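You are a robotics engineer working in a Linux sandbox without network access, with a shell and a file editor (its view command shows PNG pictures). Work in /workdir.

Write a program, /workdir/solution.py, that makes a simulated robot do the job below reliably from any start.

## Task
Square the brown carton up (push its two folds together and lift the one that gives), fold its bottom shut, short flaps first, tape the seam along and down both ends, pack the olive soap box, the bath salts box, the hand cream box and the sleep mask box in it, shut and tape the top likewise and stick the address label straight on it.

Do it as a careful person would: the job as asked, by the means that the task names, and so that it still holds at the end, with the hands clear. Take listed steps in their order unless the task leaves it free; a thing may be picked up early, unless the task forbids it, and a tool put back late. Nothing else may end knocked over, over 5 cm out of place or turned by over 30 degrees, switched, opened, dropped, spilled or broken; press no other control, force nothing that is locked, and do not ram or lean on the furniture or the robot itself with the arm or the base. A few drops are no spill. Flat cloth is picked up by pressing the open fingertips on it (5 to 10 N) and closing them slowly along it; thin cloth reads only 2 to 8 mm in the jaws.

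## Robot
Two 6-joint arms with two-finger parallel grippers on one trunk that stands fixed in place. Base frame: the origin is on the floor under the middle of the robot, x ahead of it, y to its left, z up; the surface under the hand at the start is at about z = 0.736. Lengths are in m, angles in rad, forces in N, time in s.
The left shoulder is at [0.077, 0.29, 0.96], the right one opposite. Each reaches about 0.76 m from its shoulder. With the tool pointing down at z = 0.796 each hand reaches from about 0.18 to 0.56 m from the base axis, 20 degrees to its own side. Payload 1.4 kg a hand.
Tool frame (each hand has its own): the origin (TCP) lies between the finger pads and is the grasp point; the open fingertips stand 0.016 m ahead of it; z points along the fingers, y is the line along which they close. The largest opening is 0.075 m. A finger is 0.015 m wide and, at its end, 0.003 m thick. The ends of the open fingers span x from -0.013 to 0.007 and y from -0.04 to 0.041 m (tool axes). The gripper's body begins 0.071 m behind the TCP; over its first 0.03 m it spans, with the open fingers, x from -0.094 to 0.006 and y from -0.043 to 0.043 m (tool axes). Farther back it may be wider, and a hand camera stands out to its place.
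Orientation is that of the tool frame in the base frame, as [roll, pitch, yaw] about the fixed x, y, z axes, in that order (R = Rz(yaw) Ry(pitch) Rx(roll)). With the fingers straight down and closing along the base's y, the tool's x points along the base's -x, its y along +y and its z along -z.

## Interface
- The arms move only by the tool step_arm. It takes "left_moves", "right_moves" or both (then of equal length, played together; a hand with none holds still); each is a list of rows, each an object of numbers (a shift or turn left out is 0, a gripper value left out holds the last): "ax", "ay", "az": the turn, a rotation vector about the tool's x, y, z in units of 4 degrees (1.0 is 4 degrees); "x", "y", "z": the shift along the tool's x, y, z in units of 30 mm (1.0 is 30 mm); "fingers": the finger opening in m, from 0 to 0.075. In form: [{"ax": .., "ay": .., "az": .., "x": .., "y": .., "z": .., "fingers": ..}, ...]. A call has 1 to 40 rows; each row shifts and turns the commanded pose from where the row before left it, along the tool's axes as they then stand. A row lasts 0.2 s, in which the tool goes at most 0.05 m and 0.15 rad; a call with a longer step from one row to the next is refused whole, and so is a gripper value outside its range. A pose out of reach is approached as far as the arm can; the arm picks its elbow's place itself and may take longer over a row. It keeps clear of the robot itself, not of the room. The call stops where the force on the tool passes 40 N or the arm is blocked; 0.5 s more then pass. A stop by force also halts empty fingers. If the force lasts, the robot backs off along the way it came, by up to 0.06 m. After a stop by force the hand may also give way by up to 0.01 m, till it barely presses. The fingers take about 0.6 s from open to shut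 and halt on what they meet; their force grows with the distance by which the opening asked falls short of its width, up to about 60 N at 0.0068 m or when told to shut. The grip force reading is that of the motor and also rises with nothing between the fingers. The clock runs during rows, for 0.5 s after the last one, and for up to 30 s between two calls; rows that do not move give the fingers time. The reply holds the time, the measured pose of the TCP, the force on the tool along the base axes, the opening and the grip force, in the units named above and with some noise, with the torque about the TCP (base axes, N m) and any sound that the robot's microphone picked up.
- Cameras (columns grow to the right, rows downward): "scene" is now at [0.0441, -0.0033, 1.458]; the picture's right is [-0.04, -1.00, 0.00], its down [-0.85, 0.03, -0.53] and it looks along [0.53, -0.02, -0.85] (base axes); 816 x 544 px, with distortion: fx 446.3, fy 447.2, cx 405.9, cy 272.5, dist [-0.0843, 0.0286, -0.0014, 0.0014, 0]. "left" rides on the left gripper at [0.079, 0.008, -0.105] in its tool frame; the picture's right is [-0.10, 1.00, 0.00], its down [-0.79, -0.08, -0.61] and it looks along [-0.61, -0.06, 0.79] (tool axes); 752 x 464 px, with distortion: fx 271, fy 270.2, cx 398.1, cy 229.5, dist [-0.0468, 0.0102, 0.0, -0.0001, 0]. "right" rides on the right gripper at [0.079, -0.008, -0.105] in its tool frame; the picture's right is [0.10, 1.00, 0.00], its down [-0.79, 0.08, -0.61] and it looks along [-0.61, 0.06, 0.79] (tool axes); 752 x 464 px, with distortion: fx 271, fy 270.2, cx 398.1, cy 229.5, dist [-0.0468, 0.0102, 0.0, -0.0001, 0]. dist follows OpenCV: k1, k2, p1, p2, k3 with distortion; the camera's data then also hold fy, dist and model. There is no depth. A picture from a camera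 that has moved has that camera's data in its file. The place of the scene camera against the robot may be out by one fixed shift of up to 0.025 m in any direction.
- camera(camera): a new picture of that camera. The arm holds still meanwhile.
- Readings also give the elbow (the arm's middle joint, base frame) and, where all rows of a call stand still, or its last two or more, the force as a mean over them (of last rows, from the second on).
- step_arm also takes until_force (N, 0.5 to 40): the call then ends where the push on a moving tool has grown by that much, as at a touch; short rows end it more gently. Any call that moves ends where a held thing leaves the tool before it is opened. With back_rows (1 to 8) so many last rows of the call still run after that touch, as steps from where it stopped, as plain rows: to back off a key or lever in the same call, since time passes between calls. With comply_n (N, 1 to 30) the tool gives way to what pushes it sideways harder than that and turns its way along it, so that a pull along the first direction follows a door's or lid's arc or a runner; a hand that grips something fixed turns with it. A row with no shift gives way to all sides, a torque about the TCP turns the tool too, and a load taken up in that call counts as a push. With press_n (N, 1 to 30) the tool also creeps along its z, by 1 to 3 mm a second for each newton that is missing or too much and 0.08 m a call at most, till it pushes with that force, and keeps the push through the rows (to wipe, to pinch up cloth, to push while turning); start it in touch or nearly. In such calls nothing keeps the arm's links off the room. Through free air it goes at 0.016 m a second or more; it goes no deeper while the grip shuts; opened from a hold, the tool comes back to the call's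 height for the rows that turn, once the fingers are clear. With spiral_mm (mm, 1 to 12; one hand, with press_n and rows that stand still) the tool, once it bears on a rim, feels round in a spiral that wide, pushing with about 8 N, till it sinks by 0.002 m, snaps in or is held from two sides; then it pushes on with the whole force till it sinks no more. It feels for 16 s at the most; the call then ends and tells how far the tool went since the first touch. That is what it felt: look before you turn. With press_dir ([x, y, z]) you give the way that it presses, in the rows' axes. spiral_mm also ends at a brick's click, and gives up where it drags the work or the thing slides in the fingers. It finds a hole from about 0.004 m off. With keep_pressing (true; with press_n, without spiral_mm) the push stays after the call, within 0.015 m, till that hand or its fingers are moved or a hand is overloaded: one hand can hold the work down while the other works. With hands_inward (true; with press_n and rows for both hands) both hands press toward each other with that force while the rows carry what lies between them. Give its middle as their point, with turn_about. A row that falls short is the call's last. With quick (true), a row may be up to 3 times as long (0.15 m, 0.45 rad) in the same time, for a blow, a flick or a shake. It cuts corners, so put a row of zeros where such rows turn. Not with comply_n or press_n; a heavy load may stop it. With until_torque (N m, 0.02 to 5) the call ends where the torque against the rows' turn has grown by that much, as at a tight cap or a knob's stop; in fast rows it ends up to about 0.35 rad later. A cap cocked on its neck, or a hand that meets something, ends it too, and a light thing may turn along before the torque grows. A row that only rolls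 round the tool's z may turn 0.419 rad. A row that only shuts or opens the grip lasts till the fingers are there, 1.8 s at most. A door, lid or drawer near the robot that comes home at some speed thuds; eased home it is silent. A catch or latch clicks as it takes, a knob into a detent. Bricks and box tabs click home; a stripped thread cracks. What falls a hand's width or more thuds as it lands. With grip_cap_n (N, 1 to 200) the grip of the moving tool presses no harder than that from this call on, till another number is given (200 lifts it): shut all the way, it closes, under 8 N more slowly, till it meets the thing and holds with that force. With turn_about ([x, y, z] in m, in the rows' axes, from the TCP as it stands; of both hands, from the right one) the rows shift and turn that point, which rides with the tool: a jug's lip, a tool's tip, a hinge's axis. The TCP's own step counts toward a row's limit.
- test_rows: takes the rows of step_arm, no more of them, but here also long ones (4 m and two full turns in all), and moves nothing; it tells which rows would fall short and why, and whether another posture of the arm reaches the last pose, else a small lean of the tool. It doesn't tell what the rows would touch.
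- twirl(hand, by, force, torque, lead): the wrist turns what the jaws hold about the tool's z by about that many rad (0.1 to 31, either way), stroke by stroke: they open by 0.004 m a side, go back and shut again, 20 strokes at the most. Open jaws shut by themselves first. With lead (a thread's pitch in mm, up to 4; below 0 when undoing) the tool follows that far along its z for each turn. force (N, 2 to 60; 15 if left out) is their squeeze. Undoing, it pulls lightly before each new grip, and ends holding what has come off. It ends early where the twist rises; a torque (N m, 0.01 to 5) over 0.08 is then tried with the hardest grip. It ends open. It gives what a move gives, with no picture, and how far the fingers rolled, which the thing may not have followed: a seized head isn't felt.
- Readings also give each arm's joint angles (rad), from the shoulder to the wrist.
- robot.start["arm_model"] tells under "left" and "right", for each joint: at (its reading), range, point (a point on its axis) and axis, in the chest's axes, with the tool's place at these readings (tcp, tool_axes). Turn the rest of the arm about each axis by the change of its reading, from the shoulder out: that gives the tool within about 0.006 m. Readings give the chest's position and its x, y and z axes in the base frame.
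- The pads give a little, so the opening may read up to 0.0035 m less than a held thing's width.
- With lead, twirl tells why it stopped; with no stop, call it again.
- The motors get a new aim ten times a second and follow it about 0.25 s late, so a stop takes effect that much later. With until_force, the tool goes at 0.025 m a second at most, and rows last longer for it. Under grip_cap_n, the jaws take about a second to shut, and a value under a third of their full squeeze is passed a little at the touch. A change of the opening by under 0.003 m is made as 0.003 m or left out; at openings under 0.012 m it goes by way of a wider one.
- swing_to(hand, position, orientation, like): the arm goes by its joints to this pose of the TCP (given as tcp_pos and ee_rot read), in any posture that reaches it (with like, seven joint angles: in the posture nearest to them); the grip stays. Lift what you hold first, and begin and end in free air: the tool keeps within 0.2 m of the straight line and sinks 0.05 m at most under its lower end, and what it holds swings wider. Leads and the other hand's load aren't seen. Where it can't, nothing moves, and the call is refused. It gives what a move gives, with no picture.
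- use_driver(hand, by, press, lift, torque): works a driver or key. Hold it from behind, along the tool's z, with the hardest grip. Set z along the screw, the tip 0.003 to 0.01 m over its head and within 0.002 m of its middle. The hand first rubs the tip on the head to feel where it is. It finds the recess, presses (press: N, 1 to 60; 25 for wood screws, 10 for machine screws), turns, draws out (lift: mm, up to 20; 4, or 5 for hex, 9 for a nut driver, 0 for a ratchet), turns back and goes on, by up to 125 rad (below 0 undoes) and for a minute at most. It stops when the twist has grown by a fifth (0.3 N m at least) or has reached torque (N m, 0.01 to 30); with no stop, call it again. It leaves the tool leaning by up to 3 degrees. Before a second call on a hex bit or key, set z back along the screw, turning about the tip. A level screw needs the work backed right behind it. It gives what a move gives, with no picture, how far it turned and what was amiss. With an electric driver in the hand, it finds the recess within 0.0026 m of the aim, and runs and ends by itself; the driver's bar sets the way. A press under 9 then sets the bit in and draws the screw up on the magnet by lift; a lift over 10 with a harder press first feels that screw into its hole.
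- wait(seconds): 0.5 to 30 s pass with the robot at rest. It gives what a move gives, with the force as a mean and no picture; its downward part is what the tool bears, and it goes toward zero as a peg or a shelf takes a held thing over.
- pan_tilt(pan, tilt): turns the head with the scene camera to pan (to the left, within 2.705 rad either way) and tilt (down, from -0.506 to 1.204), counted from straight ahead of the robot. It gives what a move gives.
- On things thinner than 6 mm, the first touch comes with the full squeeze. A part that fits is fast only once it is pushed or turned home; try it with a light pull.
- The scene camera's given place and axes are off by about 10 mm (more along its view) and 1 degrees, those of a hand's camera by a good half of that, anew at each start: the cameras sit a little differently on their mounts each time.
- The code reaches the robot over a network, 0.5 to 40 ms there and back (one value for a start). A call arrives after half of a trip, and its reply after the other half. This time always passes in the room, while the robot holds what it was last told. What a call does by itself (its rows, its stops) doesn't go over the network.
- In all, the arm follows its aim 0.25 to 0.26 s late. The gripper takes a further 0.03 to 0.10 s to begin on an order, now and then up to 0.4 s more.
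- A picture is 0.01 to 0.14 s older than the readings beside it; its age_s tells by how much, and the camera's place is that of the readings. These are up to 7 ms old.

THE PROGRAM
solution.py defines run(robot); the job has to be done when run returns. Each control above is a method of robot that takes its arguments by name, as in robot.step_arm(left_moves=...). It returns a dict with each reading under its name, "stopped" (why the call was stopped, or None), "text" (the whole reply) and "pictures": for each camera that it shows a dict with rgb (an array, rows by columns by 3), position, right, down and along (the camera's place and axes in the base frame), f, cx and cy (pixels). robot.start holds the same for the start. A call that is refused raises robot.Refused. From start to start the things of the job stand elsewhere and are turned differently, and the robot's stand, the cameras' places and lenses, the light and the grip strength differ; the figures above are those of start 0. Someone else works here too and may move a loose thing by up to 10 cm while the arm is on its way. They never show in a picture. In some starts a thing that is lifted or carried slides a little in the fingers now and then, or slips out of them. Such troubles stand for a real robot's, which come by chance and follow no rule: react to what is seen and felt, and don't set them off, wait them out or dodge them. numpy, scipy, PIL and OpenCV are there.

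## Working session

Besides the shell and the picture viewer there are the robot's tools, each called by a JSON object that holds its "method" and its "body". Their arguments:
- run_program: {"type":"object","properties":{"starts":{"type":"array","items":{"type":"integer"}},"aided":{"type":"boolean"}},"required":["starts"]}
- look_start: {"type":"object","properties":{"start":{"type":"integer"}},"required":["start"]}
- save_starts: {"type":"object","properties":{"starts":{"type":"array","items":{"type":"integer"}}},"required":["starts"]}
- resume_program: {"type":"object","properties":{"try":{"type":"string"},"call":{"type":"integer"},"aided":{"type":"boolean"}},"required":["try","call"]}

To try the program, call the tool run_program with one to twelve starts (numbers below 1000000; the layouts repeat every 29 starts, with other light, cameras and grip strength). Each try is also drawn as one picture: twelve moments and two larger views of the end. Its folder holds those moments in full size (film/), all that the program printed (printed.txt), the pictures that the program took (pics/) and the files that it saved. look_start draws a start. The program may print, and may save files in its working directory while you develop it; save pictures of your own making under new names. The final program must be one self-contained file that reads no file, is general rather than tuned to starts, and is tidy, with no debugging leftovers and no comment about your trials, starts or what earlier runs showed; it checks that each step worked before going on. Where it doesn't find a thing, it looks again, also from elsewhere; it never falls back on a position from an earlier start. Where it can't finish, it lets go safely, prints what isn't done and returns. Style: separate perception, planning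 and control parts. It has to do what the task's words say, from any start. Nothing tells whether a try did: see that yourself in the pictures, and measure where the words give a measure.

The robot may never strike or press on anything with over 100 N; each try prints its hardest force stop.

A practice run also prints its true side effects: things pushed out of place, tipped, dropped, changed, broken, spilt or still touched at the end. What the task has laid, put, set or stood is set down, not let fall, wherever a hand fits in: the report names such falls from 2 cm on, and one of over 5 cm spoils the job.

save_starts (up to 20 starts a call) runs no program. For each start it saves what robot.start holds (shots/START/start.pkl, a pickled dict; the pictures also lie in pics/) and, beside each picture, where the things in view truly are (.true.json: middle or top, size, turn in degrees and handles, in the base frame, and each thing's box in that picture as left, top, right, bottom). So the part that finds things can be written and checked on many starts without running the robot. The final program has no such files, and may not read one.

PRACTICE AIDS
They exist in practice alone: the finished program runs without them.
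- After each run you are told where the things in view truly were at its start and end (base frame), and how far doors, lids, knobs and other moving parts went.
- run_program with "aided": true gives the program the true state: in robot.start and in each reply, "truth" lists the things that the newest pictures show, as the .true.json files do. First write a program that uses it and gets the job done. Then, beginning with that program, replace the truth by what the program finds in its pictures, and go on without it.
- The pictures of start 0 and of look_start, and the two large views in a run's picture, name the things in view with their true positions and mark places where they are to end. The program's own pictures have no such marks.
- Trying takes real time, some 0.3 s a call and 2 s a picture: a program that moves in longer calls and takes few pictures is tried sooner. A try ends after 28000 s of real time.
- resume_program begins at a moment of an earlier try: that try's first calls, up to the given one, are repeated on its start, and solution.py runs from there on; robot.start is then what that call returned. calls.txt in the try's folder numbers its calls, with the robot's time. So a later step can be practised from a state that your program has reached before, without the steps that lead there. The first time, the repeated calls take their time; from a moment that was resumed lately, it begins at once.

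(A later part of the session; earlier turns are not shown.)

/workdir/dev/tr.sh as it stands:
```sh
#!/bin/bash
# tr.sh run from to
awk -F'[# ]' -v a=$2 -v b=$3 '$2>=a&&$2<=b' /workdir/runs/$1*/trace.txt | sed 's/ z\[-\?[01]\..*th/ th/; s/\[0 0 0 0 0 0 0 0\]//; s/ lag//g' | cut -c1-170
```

{"method": "run_program", "body": {"starts": [7,14,2,5], "aided": true}}

```text
start 7: the program ran to its end; ended at 158 s after 106 calls; force stops 0; side effects: supply carton right is still touched; supply carton back is still touched; supply carton left is still touched; picture: runs/068_start7/film.png
truly, at the start (base frame, m): brown carton middle [0.39, -0.135, 0.744], turned -87.0 degrees; olive soap box middle [0.34, 0.112, 0.756], turned 162.0 degrees; brown carton inside top [0.345, -0.138, 0.826], turned -87.0 degrees; bath salts box middle [0.647, 0.137, 0.761], turned -68.0 degrees; hand cream box middle [0.493, 0.272, 0.756], turned 65.0 degrees; sleep mask box middle [0.347, 0.201, 0.754], turned -9.0 degrees; address label middle [0.444, 0.111, 0.817], turned -92.0 degrees; brown carton left bottom flap middle [0.301, -0.11, 0.751], turned to 0.0 degrees (shut 90.0, open 0.0); brown carton left wall middle [0.388, -0.105, 0.751], turned to 2.0 degrees (shut 90.0, open 0.0); brown carton front bottom flap middle [0.299, -0.14, 0.744], turned to 0.0 degrees (shut 90.0, open 0.0); label feeder middle [0.47, 0.11, 0.78], turned -92.0 degrees; twine spool middle [0.428, 0.365, 0.784], turned -88.0 degrees; brown carton left top flap middle [0.476, -0.101, 0.751], turned to 0.0 degrees (shut 90.0, open 0.0); brown carton front top flap middle [0.481, -0.131, 0.744], turned to 0.0 degrees (shut 90.0, open 0.0); brown carton back bottom flap middle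 [0.306, -0.3, 0.754], turned to 0.0 degrees (shut 90.0, open 0.0); brown carton back wall middle [0.398, -0.295, 0.754], turned to 178.0 degrees (shut 90.0, open 0.0)
truly, at the end (base frame, m): brown carton middle [0.421, -0.127, 0.779], turned -74.0 degrees; olive soap box middle [0.34, 0.112, 0.756], turned 162.0 degrees; brown carton inside top [0.371, -0.114, 0.857], turned -74.0 degrees; bath salts box middle [0.647, 0.137, 0.761], turned -68.0 degrees; address label middle [0.444, 0.111, 0.817], turned -92.0 degrees; brown carton left wall middle [0.411, -0.091, 0.789], turned to 12.5 degrees (shut 90.0, open 0.0); brown carton right wall middle [0.47, -0.293, 0.856], turned to 12.5 degrees (shut 90.0, open 0.0); brown carton left bottom flap middle [0.327, -0.116, 0.789], turned to 0.0 degrees (shut 90.0, open 0.0); brown carton back wall middle [0.459, -0.257, 0.866], turned to 167.5 degrees (shut 90.0, open 0.0); brown carton right bottom flap middle [0.386, -0.317, 0.856], turned to 0.0 degrees (shut 90.0, open 0.0); brown carton left top flap middle [0.495, -0.066, 0.789], turned to 0.0 degrees (shut 90.0, open 0.0); brown carton right top flap middle [0.554, -0.268, 0.856], turned to 0.0 degrees (shut 90.0, open 0.0); brown carton front bottom flap middle [0.334, -0.153, 0.779], turned to 0.1 degrees (shut 90.0, open 0.0); brown carton back bottom flap middle [0.372, -0.283, 0.866], turned to 0.0 degrees (shut 90.0, open 0.0); brown carton front top flap middle [0.509, -0.101, 0.779], turned to 0.0 degrees (shut 90.0, open 0.0); brown carton back top flap middle [0.547, -0.231, 0.866], turned to 0.0 degrees (shut 90.0, open 0.0)
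truly, parts that move: brown carton left bottom flap turns from 90 (shut) to 0 (open) degrees: 0 at the start, 0 to 0 on the way, 0 at the end; brown carton left wall turns from 90 (shut) to 0 (open) degrees: 2 at the start, 2 to 24 on the way, 12.5 at the end; brown carton front bottom flap turns from 90 (shut) to 0 (open) degrees: 0 at the start, 0 to 0.1 on the way, 0.1 at the end; brown carton left top flap turns from 90 (shut) to 0 (open) degrees: 0 at the start, 0 to 0 on the way, 0 at the end; brown carton front top flap turns from 90 (shut) to 0 (open) degrees: 0 at the start, 0 to 0 on the way, 0 at the end; brown carton back bottom flap turns from 90 (shut) to 0 (open) degrees: 0 at the start, 0 to 0 on the way, 0 at the end; brown carton back wall turns from 90 (shut) to 0 (open) degrees: 178 at the start, 156 to 178 on the way, 167.5 at the end; brown carton back top flap turns from 90 (shut) to 0 (open) degrees: 0 at the start, 0 to 0 on the way, 0 at the end
> clear_gun (0.54 -0.53 27) 
#10 gun d[5 0 0] r[0 0 1]
#22 gun d[2 -3 0] r[0 0 1]
> shift_flat (0.46 -0.18 -63) 2 lift_and_shear:132 l.things, 4 lift:82 l.things
#29 flat d[0 0 0] r[0 0 0]
#43 flat d[-3 -17 0] r[0 0 -3]
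> shift_flat (0.44 -0.26 -81) 
#49 flat d[0 0 0] r[0 0 0]
#63 flat d[-19 9 0] r[0 0 1]
> shift_flat (0.44 -0.25 -78) 
#70 flat d[0 0 0] r[0 0 0]
#84 flat d[-9 -3 0] r[0 0 1]
> open_up (0.44 -0.23 -77) 
#91 flat d[0 0 0] r[0 0 0]
UNFINISHED the right hand has slipped or is caught

start 14: the program ran to its end; ended at 38 s after 29 calls; force stops 0; side effects: supply carton right is still touched; supply carton back is still touched; supply carton left is still touched; picture: runs/068_start14/film.png
truly, at the start (base frame, m): brown carton middle [0.415, -0.135, 0.743], turned -92.0 degrees; olive soap box middle [0.365, 0.076, 0.757], turned 79.0 degrees; brown carton inside top [0.371, -0.133, 0.824], turned -92.0 degrees; bath salts box middle [0.437, 0.221, 0.763], turned 77.0 degrees; hand cream box middle [0.474, 0.082, 0.757], turned 60.0 degrees; sleep mask box middle [0.337, 0.208, 0.755], turned 159.0 degrees; address label middle [0.608, 0.067, 0.816], turned -90.0 degrees; brown carton left bottom flap middle [0.329, -0.101, 0.749], turned to 0.0 degrees (shut 90.0, open 0.0); brown carton front bottom flap middle [0.324, -0.131, 0.743], turned to 0.0 degrees (shut 90.0, open 0.0); brown carton left wall middle [0.416, -0.104, 0.749], turned to 2.0 degrees (shut 90.0, open 0.0); brown carton back bottom flap middle [0.318, -0.291, 0.752], turned to 0.0 degrees (shut 90.0, open 0.0); brown carton back wall middle [0.409, -0.294, 0.752], turned to 178.0 degrees (shut 90.0, open 0.0); brown carton left top flap middle [0.504, -0.108, 0.749], turned to 0.0 degrees (shut 90.0, open 0.0); twine spool middle [0.407, 0.32, 0.786], turned -87.0 degrees; brown carton front top flap middle [0.507, -0.138, 0.743], turned to 0.0 degrees (shut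 90.0, open 0.0); brown carton back top flap middle [0.5, -0.298, 0.752], turned to 0.0 degrees (shut 90.0, open 0.0)
truly, at the end (base frame, m): brown carton middle [0.427, -0.098, 0.772], turned -91.0 degrees; olive soap box middle [0.365, 0.076, 0.757], turned 79.0 degrees; brown carton inside top [0.382, -0.076, 0.851], turned -91.0 degrees; hand cream box middle [0.474, 0.082, 0.757], turned 60.0 degrees; address label middle [0.608, 0.067, 0.816], turned -90.0 degrees; brown carton left wall middle [0.427, -0.058, 0.789], turned to 17.6 degrees (shut 90.0, open 0.0); brown carton right wall middle [0.425, -0.272, 0.844], turned to 17.6 degrees (shut 90.0, open 0.0); brown carton left bottom flap middle [0.34, -0.057, 0.789], turned to 0.0 degrees (shut 90.0, open 0.0); brown carton back wall middle [0.425, -0.232, 0.862], turned to 162.5 degrees (shut 90.0, open 0.0); brown carton right bottom flap middle [0.338, -0.271, 0.844], turned to 0.0 degrees (shut 90.0, open 0.0); brown carton left top flap middle [0.514, -0.059, 0.789], turned to 0.0 degrees (shut 90.0, open 0.0); brown carton right top flap middle [0.512, -0.273, 0.844], turned to -0.0 degrees (shut 90.0, open 0.0); brown carton front bottom flap middle [0.335, -0.097, 0.772], turned to 0.0 degrees (shut 90.0, open 0.0); brown carton back bottom flap middle [0.334, -0.231, 0.862], turned to -0.0 degrees (shut 90.0, open 0.0); brown carton back top flap middle [0.517, -0.232, 0.862], turned to -0.0 degrees (shut 90.0, open 0.0); brown carton front top flap middle [0.518, -0.099, 0.772], turned to 0.1 degrees (shut 90.0, open 0.0)
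truly, parts that move: brown carton left bottom flap turns from 90 (shut) to 0 (open) degrees: 0 at the start, 0 to 0 on the way, 0 at the end; brown carton front bottom flap turns from 90 (shut) to 0 (open) degrees: 0 at the start, 0 to 0 on the way, 0 at the end; brown carton left wall turns from 90 (shut) to 0 (open) degrees: 2 at the start, 2 to 24.1 on the way, 17.6 at the end; brown carton back bottom flap turns from 90 (shut) to 0 (open) degrees: 0 at the start, 0 to 0 on the way, -0 at the end; brown carton back wall turns from 90 (shut) to 0 (open) degrees: 178 at the start, 155.9 to 178 on the way, 162.5 at the end; brown carton left top flap turns from 90 (shut) to 0 (open) degrees: 0 at the start, 0 to 0 on the way, 0 at the end; brown carton front top flap turns from 90 (shut) to 0 (open) degrees: 0 at the start, 0 to 0.1 on the way, 0.1 at the end; brown carton back top flap turns from 90 (shut) to 0 (open) degrees: 0 at the start, 0 to 0 on the way, -0 at the end
> open_up (0.41 -0.20 -92) 
#14 flat d[0 0 0] r[0 0 0]
UNFINISHED the right hand has slipped or is caught

start 2: the program ran to its end; ended at 53 s after 34 calls; force stops 0; side effects: none; picture: runs/068_start2/film.png
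truly, at the start (base frame, m): brown carton middle [0.534, -0.117, 0.742], turned -97.0 degrees; olive soap box middle [0.438, 0.153, 0.756], turned 140.0 degrees; brown carton inside top [0.489, -0.112, 0.824], turned -97.0 degrees; bath salts box middle [0.462, 0.265, 0.761], turned -42.0 degrees; hand cream box middle [0.529, 0.102, 0.756], turned -77.0 degrees; sleep mask box middle [0.625, 0.31, 0.754], turned -54.0 degrees; address label middle [0.644, 0.173, 0.816], turned -111.0 degrees; brown carton left bottom flap middle [0.451, -0.077, 0.749], turned to 0.0 degrees (shut 90.0, open 0.0); brown carton front bottom flap middle [0.443, -0.106, 0.742], turned to 0.0 degrees (shut 90.0, open 0.0); twine spool middle [0.523, 0.396, 0.783], turned -86.0 degrees; brown carton back bottom flap middle [0.423, -0.265, 0.752], turned to 0.0 degrees (shut 90.0, open 0.0); brown carton left wall middle [0.537, -0.087, 0.749], turned to 2.0 degrees (shut 90.0, open 0.0); brown carton right bottom flap middle [0.423, -0.295, 0.745], turned to -0.0 degrees (shut 90.0, open 0.0); label feeder middle [0.668, 0.164, 0.778], turned -111.0 degrees; brown carton back wall middle [0.514, -0.276, 0.752], turned to 178.0 degrees (shut 90.0, open 0.0); brown carton left top flap middle [0.624, -0.098, 0.749], turned to 0.0 degrees (shut 90.0, open 0.0)
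truly, at the end (base frame, m): brown carton middle [0.54, -0.108, 0.742], turned -97.0 degrees; brown carton inside top [0.496, -0.103, 0.824], turned -97.0 degrees; hand cream box middle [0.529, 0.102, 0.756], turned -77.0 degrees; address label middle [0.644, 0.173, 0.816], turned -111.0 degrees; brown carton right bottom flap middle [0.431, -0.278, 0.778], turned to 0.0 degrees (shut 90.0, open 0.0); brown carton back bottom flap middle [0.432, -0.239, 0.817], turned to 0.0 degrees (shut 90.0, open 0.0)
truly, parts that move: brown carton left bottom flap turns from 90 (shut) to 0 (open) degrees: 0 at the start, 0 to 0 on the way, 0 at the end; brown carton front bottom flap turns from 90 (shut) to 0 (open) degrees: 0 at the start, 0 to 0 on the way, 0 at the end; brown carton back bottom flap turns from 90 (shut) to 0 (open) degrees: 0 at the start, 0 to 0 on the way, 0 at the end; brown carton left wall turns from 90 (shut) to 0 (open) degrees: 2 at the start, 2 to 88.4 on the way, 26.4 at the end; brown carton right bottom flap turns from 90 (shut) to 0 (open) degrees: -0 at the start, -0 to -0 on the way, 0 at the end; brown carton back wall turns from 90 (shut) to 0 (open) degrees: 178 at the start, 91.6 to 178 on the way, 153.6 at the end; brown carton left top flap turns from 90 (shut) to 0 (open) degrees: 0 at the start, 0 to 0 on the way, 0 at the end; brown carton front top flap turns from 90 (shut) to 0 (open) degrees: 0 at the start, 0 to 0 on the way, -0 at the end
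> open_up (0.53 -0.19 -97) 3 open_up:114 l.things
#10 flat d[0 0 0] r[0 0 0]
#31 lying d[-2 0 -5] r[0 0 0] th26 up[0 0 0 0] lo[0 0 0 0]

start 5: the program ran to its end; ended at 38 s after 28 calls; force stops 0; side effects: supply carton right is still touched; supply carton back is still touched; supply carton left is still touched; picture: runs/068_start5/film.png
truly, at the start (base frame, m): brown carton middle [0.502, -0.065, 0.738], turned -82.0 degrees; olive soap box middle [0.446, 0.149, 0.752], turned 52.0 degrees; brown carton inside top [0.458, -0.072, 0.819], turned -82.0 degrees; bath salts box middle [0.442, 0.331, 0.757], turned -39.0 degrees; hand cream box middle [0.545, 0.127, 0.752], turned 59.0 degrees; sleep mask box middle [0.636, 0.297, 0.75], turned -110.0 degrees; address label middle [0.663, 0.133, 0.811], turned -83.0 degrees; brown carton left bottom flap middle [0.411, -0.048, 0.744], turned to 0.0 degrees (shut 90.0, open 0.0); brown carton front bottom flap middle [0.412, -0.078, 0.738], turned to 0.0 degrees (shut 90.0, open 0.0); brown carton left wall middle [0.498, -0.036, 0.744], turned to 2.0 degrees (shut 90.0, open 0.0); brown carton back bottom flap middle [0.434, -0.237, 0.747], turned to 0.0 degrees (shut 90.0, open 0.0); twine spool middle [0.547, 0.369, 0.783], turned -92.0 degrees; brown carton back wall middle [0.524, -0.224, 0.747], turned to 178.0 degrees (shut 90.0, open 0.0); brown carton left top flap middle [0.585, -0.024, 0.744], turned to 0.0 degrees (shut 90.0, open 0.0); brown carton front top flap middle [0.593, -0.053, 0.738], turned to 0.0 degrees (shut 90.0, open 0.0); brown carton back top flap middle [0.615, -0.211, 0.747], turned to 0.0 degrees (shut 90.0, open 0.0)
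truly, at the end (base frame, m): brown carton middle [0.502, -0.024, 0.767], turned -82.0 degrees; olive soap box middle [0.446, 0.149, 0.752], turned 52.0 degrees; brown carton inside top [0.454, -0.009, 0.846], turned -82.0 degrees; bath salts box middle [0.442, 0.331, 0.757], turned -39.0 degrees; hand cream box middle [0.546, 0.136, 0.752], turned 58.0 degrees; sleep mask box middle [0.636, 0.297, 0.75], turned -110.0 degrees; address label middle [0.663, 0.133, 0.811], turned -83.0 degrees; brown carton left wall middle [0.496, 0.015, 0.784], turned to 17.0 degrees (shut 90.0, open 0.0); brown carton right wall middle [0.527, -0.196, 0.841], turned to 17.0 degrees (shut 90.0, open 0.0); brown carton left bottom flap middle [0.409, 0.003, 0.784], turned to -0.0 degrees (shut 90.0, open 0.0); brown carton back wall middle [0.521, -0.156, 0.858], turned to 163.0 degrees (shut 90.0, open 0.0); brown carton right bottom flap middle [0.441, -0.209, 0.841], turned to 0.0 degrees (shut 90.0, open 0.0); brown carton left top flap middle [0.582, 0.028, 0.784], turned to -0.0 degrees (shut 90.0, open 0.0); brown carton right top flap middle [0.614, -0.183, 0.841], turned to 0.0 degrees (shut 90.0, open 0.0); brown carton front bottom flap middle [0.411, -0.038, 0.767], turned to 0.0 degrees (shut 90.0, open 0.0); brown carton back bottom flap middle [0.431, -0.17, 0.858], turned to -0.0 degrees (shut 90.0, open 0.0)
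truly, parts that move: brown carton left bottom flap turns from 90 (shut) to 0 (open) degrees: 0 at the start, 0 to 0 on the way, -0 at the end; brown carton front bottom flap turns from 90 (shut) to 0 (open) degrees: 0 at the start, 0 to 0 on the way, 0 at the end; brown carton left wall turns from 90 (shut) to 0 (open) degrees: 2 at the start, 2 to 25.3 on the way, 17 at the end; brown carton back bottom flap turns from 90 (shut) to 0 (open) degrees: 0 at the start, 0 to 0 on the way, -0 at the end; brown carton back wall turns from 90 (shut) to 0 (open) degrees: 178 at the start, 154.7 to 178 on the way, 163 at the end; brown carton left top flap turns from 90 (shut) to 0 (open) degrees: 0 at the start, 0 to 0 on the way, -0 at the end; brown carton front top flap turns from 90 (shut) to 0 (open) degrees: 0 at the start, 0 to 0 on the way, 0 at the end; brown carton back top flap turns from 90 (shut) to 0 (open) degrees: 0 at the start, 0 to 0 on the way, 0 at the end
> open_up (0.51 -0.12 -82) 
#13 flat d[0 0 0] r[0 0 0]
UNFINISHED the right hand has slipped or is caught
```

```bash
cd /workdir && dev/tr.sh 068_start14 17 26; echo; dev/tr.sh 068_start5 16 25; echo; dev/tr.sh 068_start2 17 24; echo; dev/tr.sh 068_start7 97 104
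```

```text
#17 open_up:94 l[-1 1 -2] P[0 0 0] w24.1 C[412 -214 747] y-92 th2 
#18 open_up:95 l[-3 2 1] P[1 -2 -4] w24.1 r[-3 0 -2] P[0 0 -2] w34.0 C[412 -215 748] y-92 th2 
#19 open_up:96 r[-3 0 -1] P[0 0 -2] w22.6 C[412 -214 748] y-92 th2 
#20 open_up:100 l[0 0 1] P[1 -1 -4] w24.1 r[-1 0 1] P[0 2 -3] w22.2 C[412 -205 749] y-92 th2 
#21 open_up:101 l[-5 -13 6] P[0 -8 -3] w24.4 r[-5 17 3] P[0 7 -1] w22.9 C[412 -190 748] y-93 th2 
#22 lift:82 l[-6 -12 6] P[0 -8 -3] w24.4 r[-5 16 6] P[1 8 -2] w22.6 C[412 -189 757] y-93 th2 
#23 lift:82 l[-6 -13 6] P[-1 -20 -2] w25.5 r[-7 20 7] P[1 19 -2] w23.7 C[411 -188 757] y-93 th9 
#24 lift:82 l[-6 -13 6] P[-1 -20 -2] w25.5 r[-10 21 6] P[1 19 -3] w23.7 C[409 -186 767] y-94 th16 
#25 lift:82 l[-6 -11 5] P[0 -8 -3] w24.8 r[-7 14 0] P[0 7 -1] w22.6 C[411 -183 780] y-93 th24 
#26 lift:82 l[-5 -10 5] P[1 -3 -3] w24.4 r[0 -2 -1] P[0 4 0] w22.6 C[414 -182 793] y-92 th16 

#16 open_up:94 r[1 0 3] P[0 0 0] w33.8 C[513 -145 742] y-82 th2 
#17 open_up:95 l[-7 1 0] P[1 0 -2] w24.0 r[-4 -1 -2] P[0 0 -2] w33.8 C[513 -145 743] y-83 th2 
#18 open_up:96 r[-4 1 -1] P[0 0 -2] w22.4 C[513 -145 743] y-82 th2 
#19 open_up:100 l[-1 -1 1] P[0 1 -2] w23.8 r[-1 3 1] P[0 1 -2] w21.8 C[508 -133 743] y-82 th2 
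#20 open_up:101 l[-3 -14 5] P[1 -7 -1] w24.5 r[-6 17 4] P[-1 7 -1] w22.4 C[506 -121 743] y-82 th2 
#21 lift:82 l[-3 -14 5] P[0 -6 0] w24.5 r[-7 17 5] P[-1 8 1] w22.4 C[506 -121 751] y-82 th2 
#22 lift:82 l[-3 -15 6] P[2 -18 -1] w25.3 r[-7 20 6] P[-3 19 0] w23.3 C[505 -120 752] y-82 th9 
#23 lift:82 l[-3 -15 6] P[2 -18 -1] w25.2 r[-10 19 6] P[-2 19 -2] w23.1 C[504 -119 762] y-83 th17 
#24 lift:82 l[-3 -14 5] P[1 -7 -1] w24.7 r[-9 14 -1] P[-1 7 0] w22.4 C[503 -115 775] y-83 th25 
#25 lift:82 l[-3 -12 5] P[0 -1 -1] w24.3 r[-2 -2 0] P[0 4 -1] w22.1 C[505 -113 788] y-82 th18 

#17 open_up:101 l[-1 -2 1] P[-2 -9 -3] w19.1 r[-1 6 0] P[1 9 -1] w23.1 C[526 -184 749] y-98 th2 
#18 lift:82 l[-1 -2 1] P[-2 -9 -2] w18.9 r[-3 5 -1] P[1 9 1] w23.1 C[524 -184 758] y-98 th2 
#19 lift:82 l[-3 -5 2] P[-3 -21 -2] w18.3 r[-1 9 7] P[3 21 -2] w23.8 C[528 -184 761] y-98 th12 
#20 lift:82 l[-2 -5 2] P[-3 -21 -2] w18.3 r[-1 9 8] P[3 21 -3] w23.8 C[529 -181 772] y-98 th20 
#21 lift:82 l[-3 -2 1] P[-1 -9 -2] w18.9 r[0 5 2] P[1 9 -2] w22.9 C[530 -177 786] y-98 th30 
#22 lift:82 l[-2 0 1] P[0 -4 -2] w19.4 r[-1 0 -1] P[1 4 -1] w22.4 C[530 -170 798] y-98 th39 
#23 lift:82 l[-2 0 0] P[0 -3 -2] w19.4 r[-1 -1 0] P[0 3 -1] w22.4 C[532 -151 816] y-98 th60 
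#24 lift:82 l[-2 0 1] P[0 -2 -2] w19.1 r[-1 -7 7] P[1 3 -3] w22.4 C[534 -135 825] y-98 th72 

#97 open_up:100 l[-2 -1 1] P[0 1 -2] w24.9 r[1 1 0] P[-1 2 -2] w22.0 C[434 -231 750] y-77 th2 
#98 open_up:101 l[-5 -12 6] P[2 -8 -1] w25.5 r[-5 16 4] P[-2 8 -2] w22.6 C[430 -218 749] y-77 th2 
#99 lift:82 l[-6 -11 5] P[2 -8 -1] w25.6 r[-9 15 -2] P[-1 7 1] w22.6 C[429 -217 755] y-79 th2 
#100 lift:82 l[-5 -11 5] P[5 -20 -2] w26.4 r[-9 17 1] P[-4 19 0] w23.6 C[428 -217 755] y-79 th7 
#101 lift:82 l[-5 -11 5] P[4 -20 -1] w26.4 r[-10 17 4] P[-4 19 -2] w23.4 C[427 -215 768] y-79 th16 
#102 lift:82 l[-6 -11 5] P[2 -8 -1] w25.6 r[-5 12 -3] P[-2 7 0] w22.6 C[429 -211 780] y-78 th24 
#103 lift:82 l[-5 -9 5] P[1 -2 -2] w25.5 r[1 -1 0] P[-1 4 0] w22.2 C[431 -208 795] y-77 th18 
#104 lift:82 l[-5 -8 6] P[2 -3 -4] w25.3 r[13 -28 1] P[-2 7 -1] w22.6 C[432 -202 813] y-77 th14 
```

```bash
cd /workdir && wc -l src/* dev/*.py
```

```text
   324 src/00_base.py
   111 src/05_things.py
   230 src/10_control.py
   161 src/20_pictures.py
   139 src/30_calib.py
   164 src/35_outlines.py
    42 src/45_senses.py
   115 src/50_plan.py
   174 src/55_rehearse.py
   558 src/60_moves.py
    69 src/70_perform.py
   165 src/80_job.py
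    95 dev/aid.py
     3 dev/build.py
    22 dev/collect.py
    21 dev/data.py
    85 dev/dev.py
    42 dev/dry.py
    24 dev/feas.py
    82 dev/flatfit.py
    34 dev/ident.py
   149 dev/lib.py
     8 dev/sub.py
    16 dev/v.py
    22 dev/view.py
    11 dev/vis.py
    16 dev/wmap.py
  2882 total
```

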